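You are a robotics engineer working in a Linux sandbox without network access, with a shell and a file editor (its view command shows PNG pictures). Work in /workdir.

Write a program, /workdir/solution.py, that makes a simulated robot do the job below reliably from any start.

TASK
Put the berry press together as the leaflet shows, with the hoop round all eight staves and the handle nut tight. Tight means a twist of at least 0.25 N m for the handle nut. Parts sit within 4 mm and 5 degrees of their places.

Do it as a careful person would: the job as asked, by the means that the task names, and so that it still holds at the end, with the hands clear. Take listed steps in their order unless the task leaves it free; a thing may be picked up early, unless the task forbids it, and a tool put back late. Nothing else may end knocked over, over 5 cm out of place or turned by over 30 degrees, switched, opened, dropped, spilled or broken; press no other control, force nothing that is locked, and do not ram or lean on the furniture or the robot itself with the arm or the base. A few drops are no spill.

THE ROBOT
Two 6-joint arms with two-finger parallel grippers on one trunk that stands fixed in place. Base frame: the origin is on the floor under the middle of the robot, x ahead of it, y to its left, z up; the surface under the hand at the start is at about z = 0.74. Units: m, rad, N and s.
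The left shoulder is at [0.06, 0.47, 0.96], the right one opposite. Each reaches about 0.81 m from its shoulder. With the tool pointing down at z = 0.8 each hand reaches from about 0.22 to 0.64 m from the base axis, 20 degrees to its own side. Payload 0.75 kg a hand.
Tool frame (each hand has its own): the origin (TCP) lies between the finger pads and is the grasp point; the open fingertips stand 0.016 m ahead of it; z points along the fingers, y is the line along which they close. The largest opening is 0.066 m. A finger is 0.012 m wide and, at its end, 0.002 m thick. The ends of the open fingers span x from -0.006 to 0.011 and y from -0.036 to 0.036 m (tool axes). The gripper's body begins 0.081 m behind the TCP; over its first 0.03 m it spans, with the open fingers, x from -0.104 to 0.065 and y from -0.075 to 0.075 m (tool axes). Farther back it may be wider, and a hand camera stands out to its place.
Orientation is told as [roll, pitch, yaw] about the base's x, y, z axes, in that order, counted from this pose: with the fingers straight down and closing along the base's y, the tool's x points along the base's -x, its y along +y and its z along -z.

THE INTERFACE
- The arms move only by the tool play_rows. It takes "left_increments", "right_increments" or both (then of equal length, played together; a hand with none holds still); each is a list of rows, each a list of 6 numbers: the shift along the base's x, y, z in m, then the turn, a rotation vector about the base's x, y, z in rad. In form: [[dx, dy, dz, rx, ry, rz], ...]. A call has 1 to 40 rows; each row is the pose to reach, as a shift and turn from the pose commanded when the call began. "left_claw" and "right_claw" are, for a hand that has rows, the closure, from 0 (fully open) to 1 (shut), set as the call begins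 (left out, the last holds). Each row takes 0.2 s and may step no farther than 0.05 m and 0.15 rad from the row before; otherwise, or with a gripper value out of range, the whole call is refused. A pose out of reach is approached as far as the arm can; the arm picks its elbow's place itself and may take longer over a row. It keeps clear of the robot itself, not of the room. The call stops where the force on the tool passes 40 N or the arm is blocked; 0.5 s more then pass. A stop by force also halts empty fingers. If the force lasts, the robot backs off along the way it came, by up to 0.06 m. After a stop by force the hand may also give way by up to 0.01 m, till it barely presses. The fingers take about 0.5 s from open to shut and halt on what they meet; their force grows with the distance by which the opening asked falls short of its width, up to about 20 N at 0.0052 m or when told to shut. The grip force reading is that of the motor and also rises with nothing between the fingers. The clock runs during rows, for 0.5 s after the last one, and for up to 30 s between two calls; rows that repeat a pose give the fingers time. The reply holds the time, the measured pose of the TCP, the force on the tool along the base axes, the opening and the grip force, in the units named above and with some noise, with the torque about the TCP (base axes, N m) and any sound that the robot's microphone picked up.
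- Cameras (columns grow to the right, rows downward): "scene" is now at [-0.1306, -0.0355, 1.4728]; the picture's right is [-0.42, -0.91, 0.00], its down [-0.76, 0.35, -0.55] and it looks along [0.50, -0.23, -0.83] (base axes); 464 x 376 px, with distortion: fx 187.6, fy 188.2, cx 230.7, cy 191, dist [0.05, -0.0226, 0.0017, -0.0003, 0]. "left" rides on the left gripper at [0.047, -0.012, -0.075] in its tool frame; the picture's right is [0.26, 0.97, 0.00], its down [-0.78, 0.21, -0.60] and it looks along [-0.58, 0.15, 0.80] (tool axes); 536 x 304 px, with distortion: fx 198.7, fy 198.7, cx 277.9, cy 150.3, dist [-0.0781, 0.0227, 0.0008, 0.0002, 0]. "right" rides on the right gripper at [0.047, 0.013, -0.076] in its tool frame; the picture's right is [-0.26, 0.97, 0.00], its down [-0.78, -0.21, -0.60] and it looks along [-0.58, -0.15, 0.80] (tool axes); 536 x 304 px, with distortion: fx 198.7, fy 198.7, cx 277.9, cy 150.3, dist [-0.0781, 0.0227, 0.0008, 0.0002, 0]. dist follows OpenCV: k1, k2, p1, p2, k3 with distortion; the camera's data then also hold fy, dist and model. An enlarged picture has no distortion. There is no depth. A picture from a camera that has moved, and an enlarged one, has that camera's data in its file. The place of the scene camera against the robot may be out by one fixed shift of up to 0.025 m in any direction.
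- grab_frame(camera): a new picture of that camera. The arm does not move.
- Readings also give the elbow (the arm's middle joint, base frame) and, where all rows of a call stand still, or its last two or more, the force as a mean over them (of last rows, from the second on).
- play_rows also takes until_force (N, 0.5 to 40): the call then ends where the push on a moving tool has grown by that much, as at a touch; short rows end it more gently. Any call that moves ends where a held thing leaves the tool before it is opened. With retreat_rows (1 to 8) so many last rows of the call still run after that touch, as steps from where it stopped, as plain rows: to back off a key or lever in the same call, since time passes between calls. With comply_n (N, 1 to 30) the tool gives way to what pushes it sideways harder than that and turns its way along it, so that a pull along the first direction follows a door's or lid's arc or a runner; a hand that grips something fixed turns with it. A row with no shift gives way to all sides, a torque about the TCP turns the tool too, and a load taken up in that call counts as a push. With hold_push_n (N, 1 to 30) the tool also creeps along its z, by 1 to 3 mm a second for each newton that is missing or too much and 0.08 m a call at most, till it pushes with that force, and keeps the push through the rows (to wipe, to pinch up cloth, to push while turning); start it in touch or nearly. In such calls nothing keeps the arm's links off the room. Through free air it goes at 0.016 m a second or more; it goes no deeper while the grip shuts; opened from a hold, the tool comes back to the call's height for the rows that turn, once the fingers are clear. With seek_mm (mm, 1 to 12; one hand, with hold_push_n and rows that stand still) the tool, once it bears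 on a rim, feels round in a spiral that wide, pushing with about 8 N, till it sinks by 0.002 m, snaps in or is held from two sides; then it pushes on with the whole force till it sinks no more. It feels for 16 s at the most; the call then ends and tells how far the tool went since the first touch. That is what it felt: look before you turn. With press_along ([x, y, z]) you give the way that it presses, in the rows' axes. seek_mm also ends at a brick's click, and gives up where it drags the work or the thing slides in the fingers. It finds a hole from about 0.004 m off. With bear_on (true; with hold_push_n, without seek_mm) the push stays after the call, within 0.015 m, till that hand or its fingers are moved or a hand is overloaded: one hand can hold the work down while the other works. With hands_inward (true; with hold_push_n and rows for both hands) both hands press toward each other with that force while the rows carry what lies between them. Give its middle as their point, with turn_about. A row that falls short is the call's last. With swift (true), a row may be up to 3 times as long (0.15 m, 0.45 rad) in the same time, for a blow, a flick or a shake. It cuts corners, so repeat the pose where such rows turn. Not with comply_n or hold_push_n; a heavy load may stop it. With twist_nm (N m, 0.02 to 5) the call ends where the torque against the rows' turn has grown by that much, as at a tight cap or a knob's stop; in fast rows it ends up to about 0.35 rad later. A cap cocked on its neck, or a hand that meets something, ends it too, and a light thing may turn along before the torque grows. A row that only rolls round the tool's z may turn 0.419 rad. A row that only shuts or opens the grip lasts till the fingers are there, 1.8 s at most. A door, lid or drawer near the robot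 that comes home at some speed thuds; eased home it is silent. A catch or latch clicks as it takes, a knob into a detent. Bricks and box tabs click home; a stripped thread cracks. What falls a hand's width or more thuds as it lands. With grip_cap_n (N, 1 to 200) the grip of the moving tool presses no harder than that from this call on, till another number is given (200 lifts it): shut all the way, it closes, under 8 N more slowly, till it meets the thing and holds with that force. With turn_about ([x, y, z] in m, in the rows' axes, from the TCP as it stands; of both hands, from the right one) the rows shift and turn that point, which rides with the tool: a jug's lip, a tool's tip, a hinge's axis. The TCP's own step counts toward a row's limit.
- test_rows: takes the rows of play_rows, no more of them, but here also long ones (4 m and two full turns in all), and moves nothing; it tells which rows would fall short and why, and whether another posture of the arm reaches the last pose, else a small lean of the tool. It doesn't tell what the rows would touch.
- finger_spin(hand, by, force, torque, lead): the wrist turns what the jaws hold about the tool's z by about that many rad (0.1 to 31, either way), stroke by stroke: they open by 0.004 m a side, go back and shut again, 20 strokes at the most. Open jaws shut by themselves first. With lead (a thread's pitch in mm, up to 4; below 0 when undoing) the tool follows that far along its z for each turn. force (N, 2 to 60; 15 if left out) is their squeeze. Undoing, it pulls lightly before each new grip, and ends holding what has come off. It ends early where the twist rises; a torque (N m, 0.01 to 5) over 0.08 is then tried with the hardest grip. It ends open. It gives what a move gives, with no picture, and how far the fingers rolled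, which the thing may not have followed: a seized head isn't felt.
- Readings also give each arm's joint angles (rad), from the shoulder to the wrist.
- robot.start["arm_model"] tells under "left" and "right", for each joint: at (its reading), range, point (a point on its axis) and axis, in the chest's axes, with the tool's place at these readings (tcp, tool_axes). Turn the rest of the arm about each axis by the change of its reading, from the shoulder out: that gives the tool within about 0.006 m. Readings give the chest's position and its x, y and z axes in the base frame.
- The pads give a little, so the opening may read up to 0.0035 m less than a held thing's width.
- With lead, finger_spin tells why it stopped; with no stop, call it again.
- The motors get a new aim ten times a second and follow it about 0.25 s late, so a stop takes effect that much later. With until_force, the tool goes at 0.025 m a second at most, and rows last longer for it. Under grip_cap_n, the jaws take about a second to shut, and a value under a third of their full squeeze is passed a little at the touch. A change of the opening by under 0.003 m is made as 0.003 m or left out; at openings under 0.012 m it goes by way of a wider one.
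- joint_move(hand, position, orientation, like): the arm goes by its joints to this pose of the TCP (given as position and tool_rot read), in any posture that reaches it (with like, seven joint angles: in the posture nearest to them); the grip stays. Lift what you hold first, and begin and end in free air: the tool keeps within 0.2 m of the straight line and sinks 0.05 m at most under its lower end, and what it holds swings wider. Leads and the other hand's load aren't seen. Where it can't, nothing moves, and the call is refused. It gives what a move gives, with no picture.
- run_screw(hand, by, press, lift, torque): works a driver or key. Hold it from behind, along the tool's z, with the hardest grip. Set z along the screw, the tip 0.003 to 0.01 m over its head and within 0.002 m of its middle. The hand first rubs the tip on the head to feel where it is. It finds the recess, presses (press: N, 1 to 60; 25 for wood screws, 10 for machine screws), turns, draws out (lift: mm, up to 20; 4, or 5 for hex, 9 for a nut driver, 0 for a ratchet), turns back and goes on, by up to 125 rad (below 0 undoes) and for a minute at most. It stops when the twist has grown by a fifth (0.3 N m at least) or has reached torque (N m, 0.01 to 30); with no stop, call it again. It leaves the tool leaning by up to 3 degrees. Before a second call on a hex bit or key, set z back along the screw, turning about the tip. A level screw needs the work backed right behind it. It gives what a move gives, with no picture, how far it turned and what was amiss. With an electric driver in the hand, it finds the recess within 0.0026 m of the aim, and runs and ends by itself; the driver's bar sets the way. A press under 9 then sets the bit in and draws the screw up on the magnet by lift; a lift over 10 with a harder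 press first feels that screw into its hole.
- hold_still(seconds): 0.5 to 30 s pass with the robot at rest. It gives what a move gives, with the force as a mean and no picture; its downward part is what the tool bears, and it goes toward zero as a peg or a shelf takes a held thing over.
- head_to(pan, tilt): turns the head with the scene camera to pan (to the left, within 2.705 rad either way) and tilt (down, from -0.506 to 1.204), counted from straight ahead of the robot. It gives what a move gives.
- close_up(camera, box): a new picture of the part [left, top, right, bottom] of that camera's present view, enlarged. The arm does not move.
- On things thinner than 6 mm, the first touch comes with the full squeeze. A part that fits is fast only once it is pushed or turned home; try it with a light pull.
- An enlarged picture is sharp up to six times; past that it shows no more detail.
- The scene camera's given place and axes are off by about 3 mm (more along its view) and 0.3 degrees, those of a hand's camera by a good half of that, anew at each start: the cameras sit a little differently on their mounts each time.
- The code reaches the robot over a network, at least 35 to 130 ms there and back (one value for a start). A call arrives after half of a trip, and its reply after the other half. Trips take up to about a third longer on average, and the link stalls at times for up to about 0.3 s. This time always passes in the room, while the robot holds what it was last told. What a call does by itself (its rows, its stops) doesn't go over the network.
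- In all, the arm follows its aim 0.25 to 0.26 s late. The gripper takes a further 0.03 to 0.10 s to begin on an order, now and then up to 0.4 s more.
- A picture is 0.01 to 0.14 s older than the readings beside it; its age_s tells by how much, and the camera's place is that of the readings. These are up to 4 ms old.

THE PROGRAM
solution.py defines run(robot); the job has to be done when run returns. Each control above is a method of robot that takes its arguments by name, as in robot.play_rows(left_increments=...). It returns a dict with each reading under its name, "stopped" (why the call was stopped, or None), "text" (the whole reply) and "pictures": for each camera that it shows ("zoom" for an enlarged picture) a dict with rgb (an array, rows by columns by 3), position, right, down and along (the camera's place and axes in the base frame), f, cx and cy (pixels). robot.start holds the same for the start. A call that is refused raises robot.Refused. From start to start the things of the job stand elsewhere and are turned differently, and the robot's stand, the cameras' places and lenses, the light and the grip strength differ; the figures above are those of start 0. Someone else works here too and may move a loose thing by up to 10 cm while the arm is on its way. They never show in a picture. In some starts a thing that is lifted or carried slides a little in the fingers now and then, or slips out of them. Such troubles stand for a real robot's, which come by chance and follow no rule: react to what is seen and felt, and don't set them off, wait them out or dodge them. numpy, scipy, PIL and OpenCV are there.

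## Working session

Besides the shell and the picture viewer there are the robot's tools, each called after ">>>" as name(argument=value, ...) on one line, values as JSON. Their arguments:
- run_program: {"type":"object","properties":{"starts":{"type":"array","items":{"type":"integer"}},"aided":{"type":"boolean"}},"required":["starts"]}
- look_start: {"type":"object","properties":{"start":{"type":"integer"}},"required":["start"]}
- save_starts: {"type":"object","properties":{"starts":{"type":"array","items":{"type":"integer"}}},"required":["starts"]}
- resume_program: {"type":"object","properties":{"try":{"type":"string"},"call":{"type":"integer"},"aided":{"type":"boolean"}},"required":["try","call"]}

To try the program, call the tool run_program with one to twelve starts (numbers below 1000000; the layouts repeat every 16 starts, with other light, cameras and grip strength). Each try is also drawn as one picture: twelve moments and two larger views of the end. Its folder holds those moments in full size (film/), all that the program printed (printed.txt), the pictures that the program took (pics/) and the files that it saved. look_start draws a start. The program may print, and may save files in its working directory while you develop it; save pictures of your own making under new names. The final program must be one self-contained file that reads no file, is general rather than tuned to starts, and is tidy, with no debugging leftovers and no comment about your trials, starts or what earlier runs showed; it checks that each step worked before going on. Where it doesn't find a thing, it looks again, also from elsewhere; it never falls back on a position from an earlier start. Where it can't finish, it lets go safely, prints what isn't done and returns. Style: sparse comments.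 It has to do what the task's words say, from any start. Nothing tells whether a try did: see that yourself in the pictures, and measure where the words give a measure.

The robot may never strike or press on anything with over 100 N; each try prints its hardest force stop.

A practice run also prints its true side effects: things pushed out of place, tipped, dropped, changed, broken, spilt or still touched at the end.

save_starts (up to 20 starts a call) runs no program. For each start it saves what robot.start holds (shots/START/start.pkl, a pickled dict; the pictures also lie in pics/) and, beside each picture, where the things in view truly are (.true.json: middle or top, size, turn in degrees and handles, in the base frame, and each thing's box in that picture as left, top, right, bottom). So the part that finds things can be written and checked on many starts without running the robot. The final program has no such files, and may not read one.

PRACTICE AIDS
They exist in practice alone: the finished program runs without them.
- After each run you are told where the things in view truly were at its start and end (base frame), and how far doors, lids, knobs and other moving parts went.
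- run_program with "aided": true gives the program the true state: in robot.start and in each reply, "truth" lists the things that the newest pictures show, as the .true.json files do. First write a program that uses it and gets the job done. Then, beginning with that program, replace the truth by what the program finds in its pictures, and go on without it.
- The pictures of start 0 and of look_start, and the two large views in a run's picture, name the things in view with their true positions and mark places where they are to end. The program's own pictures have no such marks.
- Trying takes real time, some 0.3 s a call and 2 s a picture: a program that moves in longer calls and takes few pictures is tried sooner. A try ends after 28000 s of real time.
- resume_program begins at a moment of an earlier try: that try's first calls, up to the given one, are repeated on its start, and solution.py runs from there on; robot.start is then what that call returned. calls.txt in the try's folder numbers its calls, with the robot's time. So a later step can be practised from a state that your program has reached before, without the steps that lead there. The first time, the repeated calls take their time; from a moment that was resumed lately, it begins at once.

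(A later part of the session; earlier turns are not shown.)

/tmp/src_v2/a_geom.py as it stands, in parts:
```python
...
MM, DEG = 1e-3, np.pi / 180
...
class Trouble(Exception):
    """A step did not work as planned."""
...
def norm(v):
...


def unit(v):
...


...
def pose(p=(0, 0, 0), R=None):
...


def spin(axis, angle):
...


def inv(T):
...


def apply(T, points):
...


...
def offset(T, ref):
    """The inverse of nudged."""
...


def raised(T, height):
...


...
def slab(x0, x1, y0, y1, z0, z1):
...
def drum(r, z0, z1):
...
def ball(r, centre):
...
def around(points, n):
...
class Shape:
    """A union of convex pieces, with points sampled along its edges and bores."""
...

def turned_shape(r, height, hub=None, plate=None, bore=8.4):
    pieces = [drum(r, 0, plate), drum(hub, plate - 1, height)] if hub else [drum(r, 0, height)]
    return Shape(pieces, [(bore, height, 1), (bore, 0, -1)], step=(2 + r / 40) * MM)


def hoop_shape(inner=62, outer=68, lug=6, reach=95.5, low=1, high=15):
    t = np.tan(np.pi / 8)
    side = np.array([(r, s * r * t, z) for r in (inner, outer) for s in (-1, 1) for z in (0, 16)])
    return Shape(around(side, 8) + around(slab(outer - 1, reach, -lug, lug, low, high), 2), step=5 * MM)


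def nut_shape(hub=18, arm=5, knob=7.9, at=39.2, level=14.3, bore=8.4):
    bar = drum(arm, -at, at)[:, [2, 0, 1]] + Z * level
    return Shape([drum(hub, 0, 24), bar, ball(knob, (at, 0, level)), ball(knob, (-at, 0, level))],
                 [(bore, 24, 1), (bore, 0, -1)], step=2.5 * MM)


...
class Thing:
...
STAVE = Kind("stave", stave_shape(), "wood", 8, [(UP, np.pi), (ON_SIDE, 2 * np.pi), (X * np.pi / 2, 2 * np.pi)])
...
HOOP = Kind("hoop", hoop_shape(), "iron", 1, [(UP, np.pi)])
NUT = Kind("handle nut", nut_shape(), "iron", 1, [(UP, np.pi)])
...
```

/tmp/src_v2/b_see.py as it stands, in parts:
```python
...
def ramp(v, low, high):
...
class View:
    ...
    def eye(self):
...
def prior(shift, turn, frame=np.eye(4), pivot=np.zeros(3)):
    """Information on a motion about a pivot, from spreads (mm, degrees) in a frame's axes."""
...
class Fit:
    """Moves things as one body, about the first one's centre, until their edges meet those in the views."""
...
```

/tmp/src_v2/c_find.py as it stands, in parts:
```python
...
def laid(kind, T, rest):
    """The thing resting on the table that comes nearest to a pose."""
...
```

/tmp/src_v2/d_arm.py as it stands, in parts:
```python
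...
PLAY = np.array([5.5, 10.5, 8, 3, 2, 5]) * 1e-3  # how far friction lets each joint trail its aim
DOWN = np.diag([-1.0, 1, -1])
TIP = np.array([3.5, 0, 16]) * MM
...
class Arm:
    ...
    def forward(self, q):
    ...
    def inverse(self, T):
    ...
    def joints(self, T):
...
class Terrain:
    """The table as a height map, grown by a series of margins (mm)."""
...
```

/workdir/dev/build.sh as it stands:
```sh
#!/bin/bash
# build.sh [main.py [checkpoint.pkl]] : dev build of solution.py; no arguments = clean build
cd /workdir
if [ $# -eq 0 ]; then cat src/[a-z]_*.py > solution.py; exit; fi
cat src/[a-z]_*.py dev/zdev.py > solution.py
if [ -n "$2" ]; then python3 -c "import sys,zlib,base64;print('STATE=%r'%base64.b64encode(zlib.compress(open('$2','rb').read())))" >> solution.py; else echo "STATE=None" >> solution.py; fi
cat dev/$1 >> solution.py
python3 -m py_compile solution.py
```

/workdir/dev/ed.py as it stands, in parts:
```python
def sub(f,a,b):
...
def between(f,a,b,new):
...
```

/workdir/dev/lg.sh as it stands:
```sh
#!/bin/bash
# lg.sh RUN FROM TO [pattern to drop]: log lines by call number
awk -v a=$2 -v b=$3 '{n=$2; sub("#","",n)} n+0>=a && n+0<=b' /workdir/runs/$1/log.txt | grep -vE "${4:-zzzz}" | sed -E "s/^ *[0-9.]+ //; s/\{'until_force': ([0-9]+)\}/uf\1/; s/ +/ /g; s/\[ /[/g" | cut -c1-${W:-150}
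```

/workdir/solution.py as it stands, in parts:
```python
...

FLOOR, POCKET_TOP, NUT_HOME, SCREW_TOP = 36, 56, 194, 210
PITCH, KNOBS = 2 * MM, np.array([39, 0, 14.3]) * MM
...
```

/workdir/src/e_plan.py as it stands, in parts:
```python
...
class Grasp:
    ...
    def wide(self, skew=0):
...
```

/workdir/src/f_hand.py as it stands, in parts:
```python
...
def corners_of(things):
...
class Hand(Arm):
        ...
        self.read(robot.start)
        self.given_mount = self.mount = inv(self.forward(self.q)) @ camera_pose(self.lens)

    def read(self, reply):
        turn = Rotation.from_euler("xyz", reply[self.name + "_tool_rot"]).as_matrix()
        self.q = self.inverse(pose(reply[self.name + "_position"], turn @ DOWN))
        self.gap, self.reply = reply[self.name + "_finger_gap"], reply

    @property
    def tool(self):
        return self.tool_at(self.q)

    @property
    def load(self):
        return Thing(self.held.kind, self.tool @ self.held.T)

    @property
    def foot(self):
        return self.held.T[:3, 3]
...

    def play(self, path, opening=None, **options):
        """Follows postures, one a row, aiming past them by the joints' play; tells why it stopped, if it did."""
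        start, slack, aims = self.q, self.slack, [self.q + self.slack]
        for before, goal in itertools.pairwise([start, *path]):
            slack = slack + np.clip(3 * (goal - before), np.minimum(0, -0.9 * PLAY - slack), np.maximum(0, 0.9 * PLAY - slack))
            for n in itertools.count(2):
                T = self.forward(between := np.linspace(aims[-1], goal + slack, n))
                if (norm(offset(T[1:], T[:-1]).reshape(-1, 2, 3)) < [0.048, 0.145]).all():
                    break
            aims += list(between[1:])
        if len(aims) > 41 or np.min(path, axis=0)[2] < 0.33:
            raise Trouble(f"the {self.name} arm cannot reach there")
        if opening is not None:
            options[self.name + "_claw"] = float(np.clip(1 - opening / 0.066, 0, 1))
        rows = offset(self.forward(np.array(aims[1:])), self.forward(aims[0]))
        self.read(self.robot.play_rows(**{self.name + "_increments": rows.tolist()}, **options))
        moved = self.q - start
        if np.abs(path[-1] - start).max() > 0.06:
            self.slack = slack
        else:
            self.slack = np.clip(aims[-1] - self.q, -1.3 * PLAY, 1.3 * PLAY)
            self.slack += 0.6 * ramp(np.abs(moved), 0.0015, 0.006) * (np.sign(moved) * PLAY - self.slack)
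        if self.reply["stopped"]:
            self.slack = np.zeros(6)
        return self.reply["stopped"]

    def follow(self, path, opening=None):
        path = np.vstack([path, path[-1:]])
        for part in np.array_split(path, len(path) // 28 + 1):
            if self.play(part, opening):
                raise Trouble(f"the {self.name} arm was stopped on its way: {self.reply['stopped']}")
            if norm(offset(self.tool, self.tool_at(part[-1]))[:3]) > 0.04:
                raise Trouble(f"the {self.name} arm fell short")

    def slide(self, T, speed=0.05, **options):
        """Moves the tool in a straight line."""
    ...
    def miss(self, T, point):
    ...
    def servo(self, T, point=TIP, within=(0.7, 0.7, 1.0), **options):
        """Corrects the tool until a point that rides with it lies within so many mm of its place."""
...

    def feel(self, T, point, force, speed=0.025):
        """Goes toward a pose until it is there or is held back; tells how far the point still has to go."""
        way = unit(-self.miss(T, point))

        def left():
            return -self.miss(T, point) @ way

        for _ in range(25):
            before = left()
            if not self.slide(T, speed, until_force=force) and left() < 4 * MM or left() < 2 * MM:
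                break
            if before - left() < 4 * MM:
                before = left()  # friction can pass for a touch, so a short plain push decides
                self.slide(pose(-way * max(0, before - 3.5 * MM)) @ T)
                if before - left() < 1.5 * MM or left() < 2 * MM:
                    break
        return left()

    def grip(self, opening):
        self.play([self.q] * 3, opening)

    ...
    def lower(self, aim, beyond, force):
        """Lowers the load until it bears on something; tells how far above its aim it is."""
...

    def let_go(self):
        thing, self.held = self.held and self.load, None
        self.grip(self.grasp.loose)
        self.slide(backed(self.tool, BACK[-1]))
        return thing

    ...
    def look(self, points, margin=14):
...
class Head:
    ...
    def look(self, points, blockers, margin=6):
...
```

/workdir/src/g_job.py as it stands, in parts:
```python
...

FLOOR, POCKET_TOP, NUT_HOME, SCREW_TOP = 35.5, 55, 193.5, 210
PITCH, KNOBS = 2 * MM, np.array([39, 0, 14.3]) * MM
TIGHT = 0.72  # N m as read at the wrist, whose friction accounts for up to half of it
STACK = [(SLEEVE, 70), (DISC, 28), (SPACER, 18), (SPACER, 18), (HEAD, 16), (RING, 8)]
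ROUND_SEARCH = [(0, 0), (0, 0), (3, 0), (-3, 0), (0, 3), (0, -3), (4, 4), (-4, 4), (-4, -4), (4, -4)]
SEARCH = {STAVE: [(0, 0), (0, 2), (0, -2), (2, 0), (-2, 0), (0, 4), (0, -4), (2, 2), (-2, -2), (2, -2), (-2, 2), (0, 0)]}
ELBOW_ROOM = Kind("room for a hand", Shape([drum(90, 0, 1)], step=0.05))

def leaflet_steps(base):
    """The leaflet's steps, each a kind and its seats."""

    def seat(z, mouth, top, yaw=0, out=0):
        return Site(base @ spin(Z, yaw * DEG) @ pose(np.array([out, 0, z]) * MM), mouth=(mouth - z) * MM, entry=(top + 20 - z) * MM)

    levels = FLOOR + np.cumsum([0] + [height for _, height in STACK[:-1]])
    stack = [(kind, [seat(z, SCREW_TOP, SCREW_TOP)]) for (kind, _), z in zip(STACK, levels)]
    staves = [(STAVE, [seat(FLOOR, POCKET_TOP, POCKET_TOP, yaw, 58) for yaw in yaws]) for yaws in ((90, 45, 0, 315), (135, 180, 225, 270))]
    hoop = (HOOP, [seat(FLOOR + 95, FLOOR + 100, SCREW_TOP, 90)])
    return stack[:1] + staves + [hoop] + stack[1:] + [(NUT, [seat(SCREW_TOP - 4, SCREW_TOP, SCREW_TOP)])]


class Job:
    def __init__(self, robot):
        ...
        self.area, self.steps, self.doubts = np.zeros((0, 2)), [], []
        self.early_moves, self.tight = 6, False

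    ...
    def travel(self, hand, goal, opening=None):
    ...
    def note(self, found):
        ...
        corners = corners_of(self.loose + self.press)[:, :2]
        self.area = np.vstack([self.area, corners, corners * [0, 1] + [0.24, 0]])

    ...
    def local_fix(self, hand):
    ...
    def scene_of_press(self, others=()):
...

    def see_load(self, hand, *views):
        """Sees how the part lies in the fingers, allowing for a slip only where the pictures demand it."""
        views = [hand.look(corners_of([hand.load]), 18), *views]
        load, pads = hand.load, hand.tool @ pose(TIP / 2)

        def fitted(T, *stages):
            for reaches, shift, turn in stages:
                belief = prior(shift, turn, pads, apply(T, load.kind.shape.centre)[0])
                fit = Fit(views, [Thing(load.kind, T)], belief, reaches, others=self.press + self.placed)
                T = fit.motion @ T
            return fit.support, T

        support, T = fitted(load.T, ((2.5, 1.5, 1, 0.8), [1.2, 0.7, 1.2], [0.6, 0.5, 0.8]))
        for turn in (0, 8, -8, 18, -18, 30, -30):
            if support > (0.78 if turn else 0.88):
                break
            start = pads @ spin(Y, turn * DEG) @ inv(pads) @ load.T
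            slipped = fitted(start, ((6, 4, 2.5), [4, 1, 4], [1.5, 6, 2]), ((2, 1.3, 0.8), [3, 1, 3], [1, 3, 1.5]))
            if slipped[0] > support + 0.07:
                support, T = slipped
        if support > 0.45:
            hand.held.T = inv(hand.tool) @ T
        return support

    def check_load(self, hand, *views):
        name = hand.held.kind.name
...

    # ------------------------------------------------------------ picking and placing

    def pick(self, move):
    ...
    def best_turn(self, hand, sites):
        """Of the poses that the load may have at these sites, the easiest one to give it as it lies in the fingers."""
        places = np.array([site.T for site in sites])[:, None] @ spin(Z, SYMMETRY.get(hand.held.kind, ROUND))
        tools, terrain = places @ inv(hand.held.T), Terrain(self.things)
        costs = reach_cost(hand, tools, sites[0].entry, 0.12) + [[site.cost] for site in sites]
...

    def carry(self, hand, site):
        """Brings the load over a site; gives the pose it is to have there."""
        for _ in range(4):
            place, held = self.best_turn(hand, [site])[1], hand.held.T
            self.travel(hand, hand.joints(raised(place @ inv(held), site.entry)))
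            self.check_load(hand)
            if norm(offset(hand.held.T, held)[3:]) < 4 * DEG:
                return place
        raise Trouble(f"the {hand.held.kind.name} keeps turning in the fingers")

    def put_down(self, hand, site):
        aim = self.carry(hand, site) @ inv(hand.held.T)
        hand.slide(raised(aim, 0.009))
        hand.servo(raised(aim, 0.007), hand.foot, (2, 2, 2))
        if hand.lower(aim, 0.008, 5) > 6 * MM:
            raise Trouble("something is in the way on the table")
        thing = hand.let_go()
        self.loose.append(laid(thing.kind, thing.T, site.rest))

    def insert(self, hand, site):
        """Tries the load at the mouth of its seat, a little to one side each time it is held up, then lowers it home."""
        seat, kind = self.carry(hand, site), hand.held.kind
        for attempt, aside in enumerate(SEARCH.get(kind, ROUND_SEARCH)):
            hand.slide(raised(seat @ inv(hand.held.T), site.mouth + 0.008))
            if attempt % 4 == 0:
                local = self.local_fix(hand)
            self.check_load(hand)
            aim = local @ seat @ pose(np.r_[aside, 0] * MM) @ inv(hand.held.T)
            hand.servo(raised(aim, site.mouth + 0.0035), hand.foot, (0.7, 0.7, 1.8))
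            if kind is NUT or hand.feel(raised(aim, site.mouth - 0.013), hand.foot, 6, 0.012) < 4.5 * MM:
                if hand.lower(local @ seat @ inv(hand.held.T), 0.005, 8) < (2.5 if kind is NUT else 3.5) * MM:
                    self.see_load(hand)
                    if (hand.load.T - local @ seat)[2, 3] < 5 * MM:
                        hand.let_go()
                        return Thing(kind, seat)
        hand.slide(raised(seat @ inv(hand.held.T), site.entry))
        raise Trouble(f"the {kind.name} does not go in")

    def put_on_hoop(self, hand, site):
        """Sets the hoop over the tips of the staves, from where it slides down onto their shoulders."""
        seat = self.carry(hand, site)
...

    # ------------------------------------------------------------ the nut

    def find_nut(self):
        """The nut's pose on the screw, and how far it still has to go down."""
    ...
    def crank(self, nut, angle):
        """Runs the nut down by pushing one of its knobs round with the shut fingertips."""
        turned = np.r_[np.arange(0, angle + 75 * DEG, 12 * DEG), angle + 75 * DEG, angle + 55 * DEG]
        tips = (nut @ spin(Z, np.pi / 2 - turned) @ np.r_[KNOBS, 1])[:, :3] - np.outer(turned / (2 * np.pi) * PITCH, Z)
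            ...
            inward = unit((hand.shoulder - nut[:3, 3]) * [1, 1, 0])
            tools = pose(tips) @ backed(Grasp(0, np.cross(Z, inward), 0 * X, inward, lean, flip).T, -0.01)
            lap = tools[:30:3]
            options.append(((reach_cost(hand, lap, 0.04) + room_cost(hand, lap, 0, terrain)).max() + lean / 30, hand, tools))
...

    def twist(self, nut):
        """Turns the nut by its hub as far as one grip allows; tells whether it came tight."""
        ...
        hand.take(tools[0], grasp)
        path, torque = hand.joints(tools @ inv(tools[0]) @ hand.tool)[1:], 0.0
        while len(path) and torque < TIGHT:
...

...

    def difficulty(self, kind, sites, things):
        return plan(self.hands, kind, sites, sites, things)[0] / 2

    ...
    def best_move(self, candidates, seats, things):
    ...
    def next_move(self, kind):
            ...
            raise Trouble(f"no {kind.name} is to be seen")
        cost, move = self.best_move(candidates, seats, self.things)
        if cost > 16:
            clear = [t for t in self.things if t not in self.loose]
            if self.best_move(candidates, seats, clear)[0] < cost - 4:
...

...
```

```bash
cd /workdir; export OMP_NUM_THREADS=1 OPENBLAS_NUM_THREADS=1; cat > dev/x1.py <<'E'
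def run(robot):
    h=Hand(robot,"right");out=[]
    T=pose([0.42,-0.30,1.05],DOWN);q0=h.inverse(T);st=dict(c=h.q.copy())
    def go(qs,tag,**k):
        rows=offset(h.forward(np.array(qs)),h.forward(st['c']));h.read(robot.play_rows(right_increments=rows.tolist(),**k));st['c']=np.array(qs[-1])
        out.append((tag,st['c'],h.q,np.array(h.reply['right_joint angles']),h.reply['right_contact_force'],h.reply['right_torque']))
    go(np.linspace(h.q,q0,20)[1:],'go');E=np.eye(6)*1e-3
    for k in range(8): go([st['c']],'A')
    for k in range(36): go([st['c']+E[4]],'B')
    for k in range(36): go([st['c']+E[5]],'B6')
    for k in range(36): go([st['c']-1.5*E[1]],'C')
    for k in range(30): go([st['c']-1.5*E[2]],'C3')
    for k in range(14): go(np.linspace(st['c'],st['c']-8*E[4],9)[1:],'D')
    go(np.linspace(st['c'],q0,5)[1:],'go');q1=h.inverse(raised(T,-.02))
    for k in range(7): go(np.linspace(q0,q1,9)[1:],'Ed');go(np.linspace(q1,q0,9)[1:],'Eu')
    r=np.random.default_rng(0)
    for k in range(14):
        g=q0+r.normal(0,8e-3,6);go([g+a*PLAY for a in(2,2,-1.6,-1.6,1.2,1.2,-.8,-.8,.4,.4,0)],'F')
    pickle.dump(out,open('x.pkl','wb'))
E
dev/build.sh x1.py && echo ok
```

```text
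ok
```

>>> run_program(starts=[8], aided=true)

```text
start 8: the program ran to its end; ended at 217 s after 190 calls; force stops 0; side effects: none; picture: runs/022_start8/film.png
truly, at the start (base frame, m): screw sleeve middle [0.43, -0.005, 0.775], turned 3.0 degrees; oak pressing disc middle [0.341, -0.371, 0.754], turned -172.0 degrees; spacer block middle [0.286, 0.217, 0.749], turned 175.0 degrees; spacer block middle [0.622, 0.051, 0.749], turned -55.0 degrees; thrust head middle [0.509, -0.62, 0.748], turned -142.0 degrees; brass ring middle [0.303, -0.541, 0.744], turned -55.0 degrees; basket stave middle [0.285, 0.11, 0.79], turned 160.0 degrees; basket stave middle [0.631, -0.047, 0.79], turned 167.0 degrees; basket stave middle [0.46, 0.35, 0.79], turned -19.0 degrees; basket stave middle [0.371, 0.073, 0.79], turned -168.0 degrees; basket stave middle [0.369, 0.141, 0.79], turned -96.0 degrees; basket stave middle [0.698, 0.049, 0.79], turned 92.0 degrees; basket stave middle [0.37, 0.249, 0.79], turned -136.0 degrees; basket stave middle [0.414, 0.338, 0.79], turned 89.0 degrees; iron hoop middle [0.521, -0.384, 0.748], turned -122.0 degrees; handle nut middle [0.283, -0.045, 0.752], turned 97.0 degrees
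truly, at the end (base frame, m): screw sleeve middle [0.43, -0.005, 0.775], turned 3.0 degrees; oak pressing disc middle [0.341, -0.371, 0.754], turned -172.0 degrees; spacer block middle [0.286, 0.217, 0.749], turned 175.0 degrees; spacer block middle [0.622, 0.051, 0.749], turned -55.0 degrees; thrust head middle [0.509, -0.62, 0.748], turned -142.0 degrees; brass ring middle [0.303, -0.541, 0.744], turned -55.0 degrees; basket stave middle [0.285, 0.11, 0.79], turned 160.0 degrees; basket stave middle [0.631, -0.047, 0.79], turned 167.0 degrees; basket stave middle [0.46, 0.35, 0.79], turned -19.0 degrees; basket stave middle [0.371, 0.073, 0.79], turned -168.0 degrees; basket stave middle [0.369, 0.141, 0.79], turned -96.0 degrees; basket stave middle [0.698, 0.049, 0.79], turned 92.0 degrees; basket stave middle [0.37, 0.249, 0.79], turned -136.0 degrees; basket stave middle [0.414, 0.338, 0.79], turned 89.0 degrees; iron hoop middle [0.521, -0.384, 0.748], turned -122.0 degrees; handle nut middle [0.283, -0.045, 0.752], turned 97.0 degrees
```

```bash
cd /workdir/dev; export OMP_NUM_THREADS=1 OPENBLAS_NUM_THREADS=1; cat > t_slack.py <<'E'
from lib import *
np.set_printoptions(precision=1)
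O=pickle.load(open('/workdir/runs/022_start8/x.pkl','rb'))
for tag,j in(('B',4),('B6',5),('C',1),('C3',2),('D',4)):
    E=[o for o in O if o[0]==tag];print(tag,'q',' '.join('%.0f'%((o[2][j]-E[0][2][j])*1e3) for o in E))
    if tag in('C','C3'): print('   q5',' '.join('%.0f'%((o[2][4]-E[0][2][4])*1e3) for o in E))
for tag in('A','Ed','Eu','F'):
    S=np.array([o[1]-o[2] for o in O if o[0]==tag])*1e3;print(tag,S.mean(0),S.std(0))
    if tag=='Ed':print(S)
E
python3 t_slack.py
```

```text
B q 0 0 0 0 0 0 -3 -3 3 5 5 5 1 1 1 1 4 10 9 9 9 13 13 14 14 13 13 13 13 13 20 20 20 22 22 20
B6 q 0 0 -0 -0 -0 -0 -1 -2 -2 2 2 2 2 2 5 5 5 5 9 11 11 15 15 15 15 17 18 18 17 17 17 32 31 30 30 30
C q 0 -2 -2 -1 -3 -4 -3 -2 -2 -3 -3 -9 -13 -12 -13 -17 -18 -19 -23 -23 -23 -24 -25 -25 -24 -32 -34 -34 -35 -35 -36 -36 -38 -46 -46 -45
   q5 0 1 2 2 -6 -8 -6 -1 -0 3 7 -1 -4 -4 -1 -3 -3 0 -3 -3 -1 -1 1 2 5 -4 -5 -4 -1 0 1 4 6 -3 -2 0
C3 q 0 0 0 -4 -4 -4 -6 -5 -7 -9 -12 -11 -12 -17 -17 -19 -19 -26 -26 -26 -27 -32 -32 -33 -35 -34 -35 -36 -37 -44
   q5 0 -0 0 5 6 5 7 -8 -5 0 -1 -3 -2 2 -5 -2 -2 4 2 1 3 5 3 1 2 2 3 3 3 6
D q 0 -11 -13 -22 -39 -43 -48 -52 -66 -72 -83 -86 -95 -101
A [  7.1  -8.7   9.1 -11.3 -14.9   3. ] [0.1 0.5 0.5 0.  0.2 0.1]
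Ed [ 17.4  19.9  -1.3 -22.1  -8.7  14.2] [0.2 1.4 3.  0.7 1.7 1. ]
[[ 17.4  22.9  -0.4 -22.   -8.1  13.6]
 [ 17.6  20.6  -1.  -22.8  -9.2  13.8]
 [ 17.3  19.1   4.3 -21.4 -12.5  13.4]
 [ 16.9  19.2  -4.1 -20.9  -7.7  13. ]
 [ 17.6  19.7  -1.9 -22.8  -7.5  15.8]
 [ 17.4  18.9  -0.1 -21.9  -8.9  15.5]
 [ 17.4  18.6  -5.7 -22.6  -7.   14.6]]
Eu [ 17.2  16.8 -15.3 -21.8  -5.3  13.9] [0.4 0.6 3.  0.9 2.4 1. ]
F [ 16.3  12.8  -6.5 -22.   -8.9  14.9] [2.3 4.3 3.8 1.2 2.9 2.9]
```

```bash
cd /workdir; for a in "3 322 325" "3 394 397" "3 423 426" "3 598 601" "8 688 691" "8 1069 1072" "5 240 243" "0 368 371" "4 385 388"; do set -- $a; W=120 dev/lg.sh 021_start$1 $2 $3 "refit|TROUBLE|FREE|feel" | sed -E 's/\[[^]]*\] q/q/'; echo; done; grep -m3 -E "! play_rows" runs/021_start3/log.txt | cut -c1-330
```

```text
#323 play r 5 uf8 err [-2. -8.4 15.2] q 1.70 0.66 F [0.7 1.5 -4.1] gap 22.1 STOP
#324 play r 4 uf8 err [-1.4 -6.1 14.3] q 1.70 0.66 F [3.4 6.2 -0.8] gap 22.1 STOP
#325 play r 1 err [-0.6 -1.6 2.8] q 1.70 0.65 F [-3.7 -6.8 2.2] gap 22.1 

#394 play l 1 err [-0.2 0.3 -2. ] q 1.16 0.41 F [8.4 -5.4 0.4] gap 49.0 
#396 play l 5 uf8 err [-13.8 10.3 13. ] q 1.16 0.41 F [10.3 -8. -2.9] gap 49.0 STOP
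#397 play l 1 err [-1.4 0.5 3.6] q 1.15 0.41 F [-14. 8.4 2.8] gap 49.0 

#424 play l 5 uf8 err [-10.5 7.6 12.9] q 0.86 0.76 F [17.4 -12.8 -2.9] gap 49.0 STOP
#425 play l 4 uf8 err [-10. 7.3 9.2] q 0.86 0.76 F [13.2 -10. -1.4] gap 49.0 STOP
#426 play l 1 err [-2.5 0.1 4. ] q 0.81 0.79 F [-17. 12. 1.3] gap 49.0 

#599 play r 6 uf8 err [-6.6 -6. 18. ] q 1.13 0.74 F [3.6 8.6 -2.7] gap 65.8 STOP
#600 play r 5 uf8 err [-4.2 -5.6 16. ] q 1.12 0.75 F [3.4 8.5 -2.1] gap 65.8 STOP
#601 play r 1 err [-2.3 -1.5 2.4] q 1.12 0.75 F [-5.5 -15. 2.7] gap 65.8 

#689 play r 5 uf8 err [-2.7 -10. 16.8] q 1.41 0.83 F [-0.4 0.6 -3.4] gap 22.0 STOP
#690 play r 4 uf8 err [-1.2 -6.6 14. ] q 1.41 0.81 F [3.8 8.5 -1. ] gap 22.0 STOP
#691 play r 1 err [-1.6 1.5 4.6] q 1.41 0.80 F [-2.6 -4.8 1.1] gap 22.0 

#1069 play r 5 uf8 err [-3. -5.3 13. ] q 1.66 0.78 F [5.1 6.8 -4.2] gap 50.4 STOP
#1070 play r 3 uf8 err [-2.4 -4.3 8.7] q 1.65 0.77 F [2.9 2.9 -4.6] gap 50.4 STOP
#1071 play r 2 uf8 err [-1.4 -1.7 6. ] q 1.65 0.76 F [3.2 5.7 -3.8] gap 50.4 STOP
#1072 play r 1 err [-0.4 1.1 3. ] q 1.65 0.75 F [-5.3 -7.5 3.9] gap 50.4 

#241 play r 5 uf8 err [-11. -12. 12.8] q 1.16 0.43 F [8.9 6.9 -3.3] gap 48.8 STOP
#242 play r 5 uf8 err [-10.2 -11.5 11.2] q 1.15 0.43 F [8.5 7.1 -0.7] gap 48.8 STOP
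#243 play r 1 err [-2. -2.2 1.1] q 1.15 0.43 F [-12.4 -9.6 1.5] gap 48.8 

#369 play r 6 uf8 err [0.6 -9.7 15.7] q 1.18 0.97 F [5.2 7.8 -2.3] gap 22.0 STOP
#370 play r 4 uf8 err [-2.5 -6.6 13.9] q 1.18 0.97 F [-0.4 0.3 -1.8] gap 22.0 STOP
#371 play r 1 err [0.7 -0.7 3.1] q 1.18 0.96 F [-8.1 -10.1 0.6] gap 22.0 

#386 play l 6 uf8 err [-13.4 17.6 2.4] q 1.01 0.48 F [13.1 -5.3 -5.6] gap 48.8 STOP
#387 play l 5 uf8 err [-11.7 15.6 3.7] q 1.00 0.47 F [7.5 -4. -0.2] gap 48.8 STOP
#388 play l 1 err [-0.8 2.6 0.2] q 0.98 0.48 F [-14.7 6.8 4.2] gap 48.8 

1038.4 #779    ! play_rows stopped in row 14 (right hand): the torque grew by the amount asked; the commanded pose is now the measured one
1039.5 #780    ! play_rows stopped in row 3 (right hand): the torque grew by the amount asked; the commanded pose is now the measured one
1040.8 #781    ! play_rows stopped in row 4 (right hand): the torque grew by the amount asked; the commanded pose is now the measured one
```

```bash
cd /workdir; W=190 dev/lg.sh 021_start0 425 461 "zzz" | grep -vE "play . [12] err" | cut -c1-170; ls runs/021_start0 | grep -E "v04[3-6]"; python3 - <<'E'
import json,glob
f=sorted(glob.glob('/workdir/shots/0/pics/*scene.true.json'))[0];d=json.load(open(f));print((d if isinstance(d,list) else d.get('things',d))[7])
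E
```

```text
#425 refit stave [378.8 -0.4 790. ] score 0.91 shown 0.83 [0.9 3.2] rise -2.3 yaw 0.7
#426 play r 7 uf8 err [1.5 -0.4 0.5] [-0.1 -0.5 -0.2] q 1.33 0.75 F [-7. -10. 2.5] gap 22.0 
#426 feel left 0.6 [1.5 -0.4 0.5]
#428 play r 3 err [-0.1 0.2 0.1] [0. 0. 0.] q 1.33 0.76 F [-6.7 -7.4 2.6] gap 4.9 
#429 play r 4 err [-1. 0.3 -6.3] [-0.5 0.5 0.2] q 1.30 0.83 F [2. 0.5 -5.5] gap 4.9 
#430 load sup 0.90 seen 114 [-0.5 -0.3 1. ] [0.2 -0.1 -0.4] truth [-5.5 -1.3 -3. ]
#431 play r 17 err [6.3 3.3 15.5] [-1.4 -1.4 0.6] q 1.53 1.83 F [6.3 1.1 4.5] gap 4.9 
#432 play r 16 err [-2.6 -0.7 -4.3] [-0.9 0.4 0. ] q 1.88 1.07 F [-4.7 -3.1 1.5] gap 4.9 
#433 load sup 0.68 seen 103 [0.1 0.2 0.2] [-0.1 -0. -0. ] truth [0.7 1.4 0.7]
#435 press sup 0.80 seen 379 [0.2 0.5 0.1] [-0.1 -0. 0.1]
#436 load sup 0.67 seen 93 [0. 0.1 0.1] [-0.1 -0. 0.1] truth [0.8 1. 1. ]
#438 play r 7 uf6 err [0.4 0. 1.9] [0.2 -0. -0.1] q 1.91 1.00 F [1.7 0.3 4.4] gap 4.9 
#438 feel left 1.8 [0.5 0.3 1.9]
#439 play r 3 uf8 err [1.2 1.9 5.5] [-0.2 -0.6 0.3] q 1.92 0.98 F [1.1 0.6 10.1] gap 5.1 
#440 play r 2 uf8 err [2. 2.1 5.2] [0. -0.8 0.5] q 1.92 0.97 F [-3.7 2. 16.4] gap 5.2 
#442 play r 1 uf8 err [1.1 0.6 0.8] [0.1 -0.2 0.2] q 1.92 0.97 F [-0.4 1.4 17.2] gap 5.2 
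#442 feel left 0.9 [1.4 0.8 0.8]
#442 lower [1.4 0.8 -4.2]
#443 load sup 0.80 seen 23 [-0.6 -0.4 -2.9] [0.1 1.4 -0.2] truth [1.6 0.6 -1. ]
#444 play r 3 err [-5.2 -2.5 -12.9] [0.3 1.8 -1. ] q 1.93 0.96 F [2.3 1.9 3.3] gap 14.4 
#445 play r 6 err [-0.7 -2.1 -5.6] [-0.3 0.8 -0.1] q 1.90 1.11 F [-0.4 -0.6 -6.4] gap 14.0 
#445 placed truth [0.1 0.2 0. ]
#445 PICK stave left at [450.4 146.5 746. ] rest 1 w 37 tilt 20 skew 0 cost 10.1 to [360. -10. 746.] 1 real 955
#446 play r 12 err [2. 2.5 6.2] [1.2 0.1 -0.9] q 1.61 1.89 F [-0.2 1.7 -5.3] gap 14.0 
#447 play l 17 err [-2.9 2.1 -7.5] [1.6 1.6 -0.8] q 0.89 1.55 F [1.1 -1.3 3.6] gap 53.0 
#451 refit stave [445.8 143. 746. ] score 0.99 shown 0.96 [-4.1 -3.5] rise 1.5 yaw 0.6
#451 refit spacer [494.8 171.3 749. ] score 0.65 shown 0.65 [-4.3 -1.1] rise -0.4 yaw -2.5
#452 play l 4 err [-0.3 0.2 1.6] [-0.4 -0.6 -0.1] q 1.03 1.40 F [4.8 -5.4 -0.5] gap 53.0 
#453 refit stave [446.2 143.2 746. ] score 0.96 shown 0.96 [0.3 0.2] rise 1.5 yaw -0.0
#454 play l 6 uf8 err [0.5 0.9 5.7] [-0.1 -0.6 0.1] q 1.07 1.35 F [0.6 -0.9 3.1] gap 53.0 
#455 play l 2 uf8 err [-1.2 1.4 1.2] [0.1 0. 0. ] q 1.06 1.36 F [2.5 -3.6 -2. ] gap 53.0 STOP
#455 feel left 0.7 [-1.2 1.4 1.2]
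#458 play l 3 err [-1.2 0.5 -0.5] [0.1 0.2 0.1] q 1.05 1.36 F [-3.3 0.9 1.8] gap 36.0 
#459 play l 4 err [-0.8 1.4 -5.5] [0.5 0.5 -0.2] q 1.04 1.42 F [1.3 -0.1 -5.1] gap 36.0 
#460 load sup 0.95 seen 105 [-0.7 0. 0.4] [0. -0.3 -0.1] truth [-4.9 -3.9 1.1]
#460 TROUBLE the stave cannot be set down as it is held
#460 FREE [('stave', 36.0), (None, 14.0)]
#461 TROUBLE the stave cannot be set down as it is held
#461 FREE [('stave', 36.0), (None, 14.0)]
v0430_load.jpg
v0433_load.jpg
v0435_press.jpg
v0436_load.jpg
v0443_load.jpg
v0451_refit.jpg
v0453_refit.jpg
v0460_load.jpg
{'name': 'basket stave', 'centre': [0.398, 0.206, 0.79], 'size': [0.012, 0.037, 0.1], 'yaw': -57.0, 'tilt': 0, 'foot_top_z': [0.74, 0.84], 'box': [119, 197, 137, 215]}
```

```bash
cd /workdir; python3 - <<'E'
import json,glob
seen={}
for f in glob.glob('/workdir/shots/*/pics/*scene.true.json'):
    d=json.load(open(f))
    for t in (d if isinstance(d,list) else d.get('things',d)): seen.setdefault((t['name'],t.get('tilt')),(t['size'],t.get('foot_top_z')))
for k,v in sorted(seen.items(),key=str): print(k,v)
E
grep -E "NUT sup|  gap " runs/021_start3/log.txt | head -6 | cut -c1-150; grep -E "NUT sup|  gap " runs/021_start8/log.txt | head -8 | cut -c1-150
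```

```text
('basket stave', 0) ([0.012, 0.037, 0.1], [0.74, 0.84])
('basket stave', 90) ([0.012, 0.037, 0.1], [0.74, 0.752])
('brass ring', 0) ([0.032, 0.032, 0.008], [0.74, 0.748])
('handle nut', 0) ([0.094, 0.034, 0.024], [0.74, 0.764])
('iron hoop', 0) ([0.192, 0.136, 0.016], [0.74, 0.756])
('oak pressing disc', 0) ([0.096, 0.096, 0.028], [0.74, 0.768])
('screw sleeve', 0) ([0.034, 0.034, 0.07], [0.74, 0.81])
('spacer block', 0) ([0.054, 0.054, 0.018], [0.74, 0.758])
('thrust head', 0) ([0.056, 0.056, 0.016], [0.74, 0.756])
   3.1 #3      play l 5  err [-1.  -1.5  3.5] [-0.1 -0.3 -0.1] q 1.64 1.88 F [ 6.9 -1.3  5.2]  gap 66.1 
   5.4 #4      play r 8  err [ 0.9 -0.6  3.4] [ 0.5 -0.2 -0.1] q 1.63 1.88 F [7.5 1.1 6. ]  gap 66.1 
  22.7 #21      play l 23  err [ -1.1   3.1 -17.1] [ 1.3 -0.1 -0.2] q 0.93 0.96 F [ 0.  13.4 -0.9]  gap 66.1 
  23.9 #22      play l 3  err [-0.1 -0.5  0.5] [-0.1 -0.1  0.1] q 0.93 0.96 F [-0.4  3.5  1.3]  gap 66.1 
  28.4 #24      play l 18  err [4.5 2.3 6. ] [1.2 2.5 0.3] q 0.70 1.00 F [-9.3  9.5 -4.9]  gap 66.1 
  29.6 #25      play l 3  err [ 0.1 -0.1  0.5] [-0.1 -0.   0. ] q 0.70 1.00 F [-8.6  9.5 -4.2]  gap 66.1 
   4.3 #3      play l 12  err [-2.9  0.9  4.2] [-1.1  0.1  0.1] q 1.63 1.89 F [ 6.5 -0.2  4.7]  gap 66.1 
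   7.8 #4      play r 14  err [ 2.4 -1.9  7.9] [1.3 0.1 0.1] q 1.60 1.90 F [5.5 1.  5. ]  gap 66.1 
  22.3 #20      play l 18  err [ 2.  -1.4 -8.5] [ 0.4  1.7 -0.3] q 1.35 1.57 F [-7.1  7.9 -4.4]  gap 66.1 
  26.3 #21      play l 17  err [-4.7  2.6 -1. ] [ 0.3  1.4 -0.5] q 1.15 1.30 F [1.5 8.1 0.6]  gap 66.1 
  27.4 #22      play l 3  err [ 0.  -0.1  0. ] [ 0.1 -0.1  0.1] q 1.15 1.30 F [ 0.8  8.5 -0.1]  gap 66.1 
  33.9 #24      play l 25  err [ 5.6  0.1 -8.3] [2.2 1.2 0.8] q 1.17 1.08 F [  3.2 -16.1   0.4]  gap 66.1 
  39.3 #25      play l 24  err [-1.6  0.6 -7.1] [4.1 2.3 1.7] q 1.19 0.92 F [ 0.3 -2.9 -3.6]  gap 66.1 
  40.5 #26      play l 3  err [ 0.1 -0.   0.5] [-0.1 -0.   0. ] q 1.19 0.92 F [ 1.9 -2.7 -4.4]  gap 66.1 
```

```bash
cd /workdir; cp -r src /tmp/src_v3; cat > /tmp/e1.py <<'E'
import sys; sys.path.insert(0,'/workdir/dev')
from ed import sub, between
A,F,G,E='src/a_geom.py','src/f_hand.py','src/g_job.py','src/e_plan.py'
sub(A,'''def hoop_shape(inner=62, outer=68, lug=6, reach=95.5, low=1, high=15):
    t = np.tan(np.pi / 8)
    side = np.array([(r, s * r * t, z) for r in (inner, outer) for s in (-1, 1) for z in (0, 16)])
    return Shape(around(side, 8) + around(slab(outer - 1, reach, -lug, lug, low, high), 2), step=5 * MM)


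def nut_shape(hub=18, arm=5, knob=7.9, at=39.2, level=14.3, bore=8.4):
    bar = drum(arm, -at, at)[:, [2, 0, 1]] + Z * level
    return Shape([drum(hub, 0, 24), bar, ball(knob, (at, 0, level)), ball(knob, (-at, 0, level))],
                 [(bore, 24, 1), (bore, 0, -1)], step=2.5 * MM)
''','''def hoop_shape():
    side = np.array([(r, s * r * np.tan(np.pi / 8), z) for r in (62, 68) for s in (-1, 1) for z in (0, 16)])
    return Shape(around(side, 8) + around(slab(67, 95.5, -6, 6, 1, 15), 2), step=5 * MM)


def nut_shape():
    bar = drum(5, -39.2, 39.2)[:, [2, 0, 1]] + Z * 14.3
    return Shape([drum(17.4, 0, 24), bar, *around(ball(7.9, (39.2, 0, 14.3)), 2)], [(8.4, 24, 1), (8.4, 0, -1)], step=2.5 * MM)
''')
sub(A,'''def turned_shape(r, height, hub=None, plate=None, bore=8.4):''','''def turned_shape(r, height, hub=None, plate=None):''')
sub(A,'''[(bore, height, 1), (bore, 0, -1)], step=(2''','''[(8.4, height, 1), (8.4, 0, -1)], step=(2''')
between(F,'    def play(self','    def follow(','''    def play(self, path, opening=None, pressing=False, **options):
        """Follows postures, one a row, aiming past them by the joints' play; tells why it stopped, if it did.

        While pressing, what the arm falls short by is kept as a push; the next plain move takes it back."""
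        start, aims = self.q, [self.q + self.slack]
        slack = self.slack if pressing else self.slack.clip(-1.3 * PLAY, 1.3 * PLAY)
        for before, goal in itertools.pairwise([start, *path]):
            slack = slack + np.clip(3 * (goal - before), np.minimum(0, -0.9 * PLAY - slack), np.maximum(0, 0.9 * PLAY - slack))
            for n in itertools.count(2):
                T = self.forward(between := np.linspace(aims[-1], goal + slack, n))
                if (norm(offset(T[1:], T[:-1]).reshape(-1, 2, 3)) < [0.048, 0.145]).all():
                    break
            aims += list(between[1:])
        if len(aims) > 41 or np.min(path, axis=0)[2] < 0.33:
            raise Trouble(f"the {self.name} arm cannot reach there")
        if opening is not None:
            options[self.name + "_claw"] = float(np.clip(1 - opening / 0.066, 0, 1))
        rows = offset(self.forward(np.array(aims[1:])), self.forward(aims[0]))
        self.read(self.robot.play_rows(**{self.name + "_increments": rows.tolist()}, **options))
        moved = self.q - start
        if self.reply["stopped"]:
            self.slack = self.slack * ("until_force" in options)
        elif np.abs(path[-1] - start).max() > (0.15 if pressing else 0.06):
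            self.slack = slack
        elif pressing:
            self.slack = aims[-1] - self.q
        else:
            self.slack = np.clip(aims[-1] - self.q, -1.3 * PLAY, 1.3 * PLAY)
            self.slack += 0.6 * ramp(np.abs(moved), 0.0015, 0.006) * (np.sign(moved) * PLAY - self.slack)
        return self.reply["stopped"]

''')
between(F,'    def feel(self','    def grip(','''    def feel(self, T, point, force, speed=0.025, patience=2):
        """Goes toward a pose until it is there or is held back; tells how far the point still has to go."""
        way = unit(-self.miss(T, point))

        def left():
            return -self.miss(T, point) @ way

        def gives():
            """A short plain push, which takes up the joints' friction: that would pass for a touch."""
            before = left()
            self.slide(pose(-way * max(0, before - 3 * MM)) @ T, pressing=True)
            return before - left() > 1.3 * MM

        gives()
        for _ in range(25):
            before = left()
            if before < 2 * MM or not self.slide(T, speed, until_force=force, pressing=True) and left() < 3 * MM:
                break
            if before - left() < 4 * MM < left() + 2 * MM and not any(gives() for _ in range(patience)):
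                break
        return left()

''')
sub(F,'''    def let_go(self):
        thing, self.held = self.held and self.load, None
        self.grip(self.grasp.loose)
''','''    def let_go(self, opening=None):
        thing, self.held = self.held and self.load, None
        self.grip(opening or self.grasp.loose)
''')
sub(G,'FLOOR, POCKET_TOP, NUT_HOME, SCREW_TOP = 36, 56, 194, 210','FLOOR, POCKET_TOP, NUT_HOME, SCREW_TOP = 35.5, 55, 193.5, 210')
sub(G,'TIGHT = 0.72  # N m as read at the wrist, whose friction accounts for up to half of it','TIGHT = 0.85  # N m as read at the wrist, whose friction accounts for up to half of it')
sub(G,"hoop = (HOOP, [seat(FLOOR + 95, FLOOR + 100, SCREW_TOP, 90)])","hoop = (HOOP, [seat(FLOOR + 80, FLOOR + 100, SCREW_TOP, 90)])")
sub(G,'''    @property
    def limbs(self):
        return [limb for hand''','''    def obstacles(self, kind):
        """The things to keep the hand from while it has such a part: at the hoop, a fingertip leans a stave aside."""
        return [t for t in self.things if not (kind is HOOP and t.kind is STAVE)]

    @property
    def limbs(self):
        return [limb for hand''')
sub(G,"corners * [0, 1] + [0.24, 0]])","corners * [0, 1] + [self.press[0].T[0, 3] - 0.205, 0]])")
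between(G,'    def see_load(self','    def check_load(','''    def see_load(self, hand, *views):
        """Sees how the part lies in the fingers, allowing for a slip only where the pictures demand it."""
        views = [hand.look(corners_of([hand.load]), 18), *views]
        load, pads = hand.load, hand.tool @ pose(TIP / 2)
        down = pads[:3, 1] * pads[2, 1] - Z

        def fitted(T, reaches, shift, turn):
            belief = prior([shift, 0.7, shift], [0.6, turn, 0.8], pads, apply(T, load.kind.shape.centre)[0])
            fit = Fit(views, [Thing(load.kind, T)], belief, reaches, others=self.press + self.placed)
            return (fit.support * fit.seen + 4) / (fit.seen + 8) * (fit.seen > 0), fit.motion @ T

        support, T = fitted(load.T, (2.5, 1.5, 1, 0.8), 1.2, 0.8)
        needed = support + 0.06
        for drop, turn in SLIPS:
            if support > (0.87 if abs(drop) + abs(turn) < 7 else 0.8):
                break
            slipped = fitted(pose(down * drop * MM) @ pads @ spin(Y, turn * DEG) @ inv(pads) @ load.T, (4, 2.5, 1.5, 1, 0.8), 2, 3)
            if slipped[0] > needed:
                needed, (support, T) = slipped[0] + 0.01, slipped
        if support > 0.45:
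            hand.held.T = inv(hand.tool) @ T
        return support

''')
sub(G,'ELBOW_ROOM =','SLIPS = sorted(itertools.product((0, 5.5, -4, 11), (0, 5, -5, 11, -11, 18, -18, 27, -27)), key=np.linalg.norm)\nELBOW_ROOM =')
sub(G,'''    # ------------------------------------------------------------ picking and placing
''','''    def look_at_work(self, hand):
        """Checks the load over the press from two sides; gives the correction of the press's place for this hand."""
        local, view = self.local_fix(hand), self.scene_of_press([hand.load])
        view.T = local @ view.T
        self.check_load(hand, view)
        return local

    # ------------------------------------------------------------ picking and placing
''')
sub(G,"tools, terrain = places @ inv(hand.held.T), Terrain(self.things)","tools, terrain = raised(places @ inv(hand.held.T), 3 * MM), Terrain(self.obstacles(hand.held.kind))")
between(G,'    def carry(self','    # ------------------------------------------------------------ the nut','''    def carry(self, hand, site):
        """Brings the load over a site; gives the pose it is to have there, and that pose as this hand has it."""
        for _ in range(4):
            place, held = self.best_turn(hand, [site])[1], hand.held.T
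            self.travel(hand, hand.joints(raised(place @ inv(held), site.entry)))
            if site.rest is None:
                local = self.look_at_work(hand)
            else:
                local = np.eye(4)
                self.check_load(hand)
            if norm(offset(hand.held.T, held)[3:]) < 4 * DEG:
                return place, local @ place
        raise Trouble(f"the {hand.held.kind.name} keeps turning in the fingers")

    def put_down(self, hand, site):
        aim = self.carry(hand, site)[1] @ inv(hand.held.T)
        hand.slide(raised(aim, 0.011))
        hand.servo(raised(aim, 0.009), hand.foot, (2, 2, 2))
        if hand.lower(aim, 0.007, 5) > 7 * MM:
            raise Trouble("something is in the way on the table")
        thing = hand.let_go(hand.grasp.wide())
        self.loose.append(laid(thing.kind, thing.T, site.rest))

    def insert(self, hand, site):
        """Tries the load at the mouth of its seat, a little to one side each time it is held up, then lowers it home."""
        kind = hand.held.kind
        for aside in SEARCH.get(kind, ROUND_SEARCH):
            seat, seen = self.carry(hand, site)
            aim = seen @ pose(np.r_[aside, 0] * MM) @ inv(hand.held.T)
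            hand.slide(raised(aim, site.mouth + 0.005))
            hand.servo(raised(aim, site.mouth + 0.003), hand.foot, (0.7, 0.7, 1.8))
            if kind is NUT or hand.feel(raised(aim, site.mouth - 0.012), hand.foot, 6, 0.012, 1) < 4 * MM:
                if hand.lower(seen @ inv(hand.held.T), 0.004, 7) < (2.5 if kind is NUT else 4) * MM:
                    self.see_load(hand)
                    if (hand.load.T - seen)[2, 3] < 6 * MM:
                        hand.let_go()
                        return Thing(kind, seat)
            hand.slide(raised(aim, site.entry))
        raise Trouble(f"the {kind.name} does not go in")

    def put_on_hoop(self, hand, site):
        """Lowers the hoop over the staves' tongues to just above their shoulders, and lets it go there."""
        for _ in range(4):
            seat, seen = self.carry(hand, site)
            aim = seen @ inv(hand.held.T)
            past_tongue = pose(unit((aim - seen)[:3, 3] * [1, 1, 0]) * 1.8 * MM) @ aim
            hand.slide(raised(aim, site.mouth + 0.012))
            aim = self.look_at_work(hand) @ seat @ inv(hand.held.T)
            hand.servo(raised(aim, site.mouth + 0.004), hand.foot, (0.7, 0.7, 1.8))
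            hand.slide(raised(aim, site.mouth - 0.003), 0.015)
            past_tongue = pose(unit((aim - seat)[:3, 3] * [1, 1, 0]) * 2 * MM) @ aim
            hand.servo(raised(past_tongue, site.mouth - 0.005), hand.foot, (0.8, 0.8, 1.5))
            if hand.feel(raised(past_tongue, 0.005), hand.foot, 7, 0.012, 1) < 3 * MM:
                hand.servo(raised(aim, 0.002), hand.foot)
                error = offset(hand.load.T, self.look_at_work(hand) @ seat)
                if error[2] < 6 * MM and norm(error[3:5]) < 3.5 * DEG:
                    hand.let_go(hand.grasp.width + 6 * MM)
                    return Thing(HOOP, seat)
            hand.slide(raised(aim, site.entry))
        raise Trouble("the hoop does not go over the staves")

''')
sub(G,'''            aim = seen @ inv(hand.held.T)
            past_tongue = pose(unit((aim - seen)[:3, 3] * [1, 1, 0]) * 1.8 * MM) @ aim
            hand.slide(raised(aim, site.mouth + 0.012))
''','''            hand.slide(raised(seen @ inv(hand.held.T), site.mouth + 0.012))
''')
sub(G,'''                error = offset(hand.load.T, self.look_at_work(hand) @ seat)
''','''                seen = self.look_at_work(hand) @ seat
                error = offset(hand.load.T, seen)
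''')
sub(G,"PITCH, KNOBS = 2 * MM, np.array([39, 0, 14.3]) * MM","PITCH, KNOBS = 2 * MM, np.array([40.5, 0, 14.3]) * MM")
sub(G,"np.arange(0, angle + 75 * DEG, 12 * DEG)","np.arange(0, angle + 75 * DEG, 10 * DEG)")
sub(G,".T, -0.01)\n            lap = tools[:30:3]",".T, -0.009)\n            lap = tools[:36:3]")
between(G,'        path, torque = hand.joints(tools @','    def difficulty(','''        path, torque, gingerly = hand.joints(tools @ inv(tools[0]) @ hand.tool)[1:], 0.0, False
        while len(path) and torque < TIGHT:
            if gingerly:
                hand.play(path[:1], pressing=True)
                path = path[1:]
            else:
                gingerly = hand.play(path[:12], twist_nm=0.3)
                path = path[norm(path - hand.q).argmin() + 1 if gingerly else 12:]
            torque = hand.reply[hand.name + "_torque"][2]
            gingerly = gingerly or torque > 0.35
        hand.let_go()
        return torque >= TIGHT

    def tighten(self):
        self.twists += 1
        nut, gap = self.find_nut()
        if gap > 1.5 * MM:
            self.crank(nut, (gap - 0.3 * MM) / PITCH * 2 * np.pi)
        else:
            self.tight = self.twist(nut)

    # ------------------------------------------------------------ deciding

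''')
sub(G,"self.early_moves, self.tight = 6, False","self.early_moves, self.twists, self.tight = 6, 0, False")
sub(G,'''        cost, move = self.best_move(candidates, seats, self.things)
        if cost > 16:
            clear = [t for t in self.things if t not in self.loose]''','''        cost, move = self.best_move(candidates, seats, self.obstacles(kind))
        if cost > 16:
            clear = [t for t in self.obstacles(kind) if t not in self.loose]''')
E
python3 /tmp/e1.py; cat dev/ed.py; sed -n '/def put_back/,$p' src/g_job.py | head -5
```

```text
def sub(f,a,b):
    f='/workdir/'+f;s=open(f).read();assert s.count(a)==1,(f,a,s.count(a));open(f,'w').write(s.replace(a,b))
def between(f,a,b,new):
    "replaces from the start of a up to (not including) b; b=None means the end"
    f='/workdir/'+f;s=open(f).read();assert s.count(a)==1,(f,a,s.count(a));i=s.index(a);j=len(s) if b is None else s.index(b,i+1);open(f,'w').write(s[:i]+new+s[j:])
    def put_back(self, hand):
        """Sets the load down on a free spot by feel."""
        kind = hand.held.kind
        spots = free_spots(kind, range(len(kind.rests)), self.things, self.area, [hand])
        if not spots:
```

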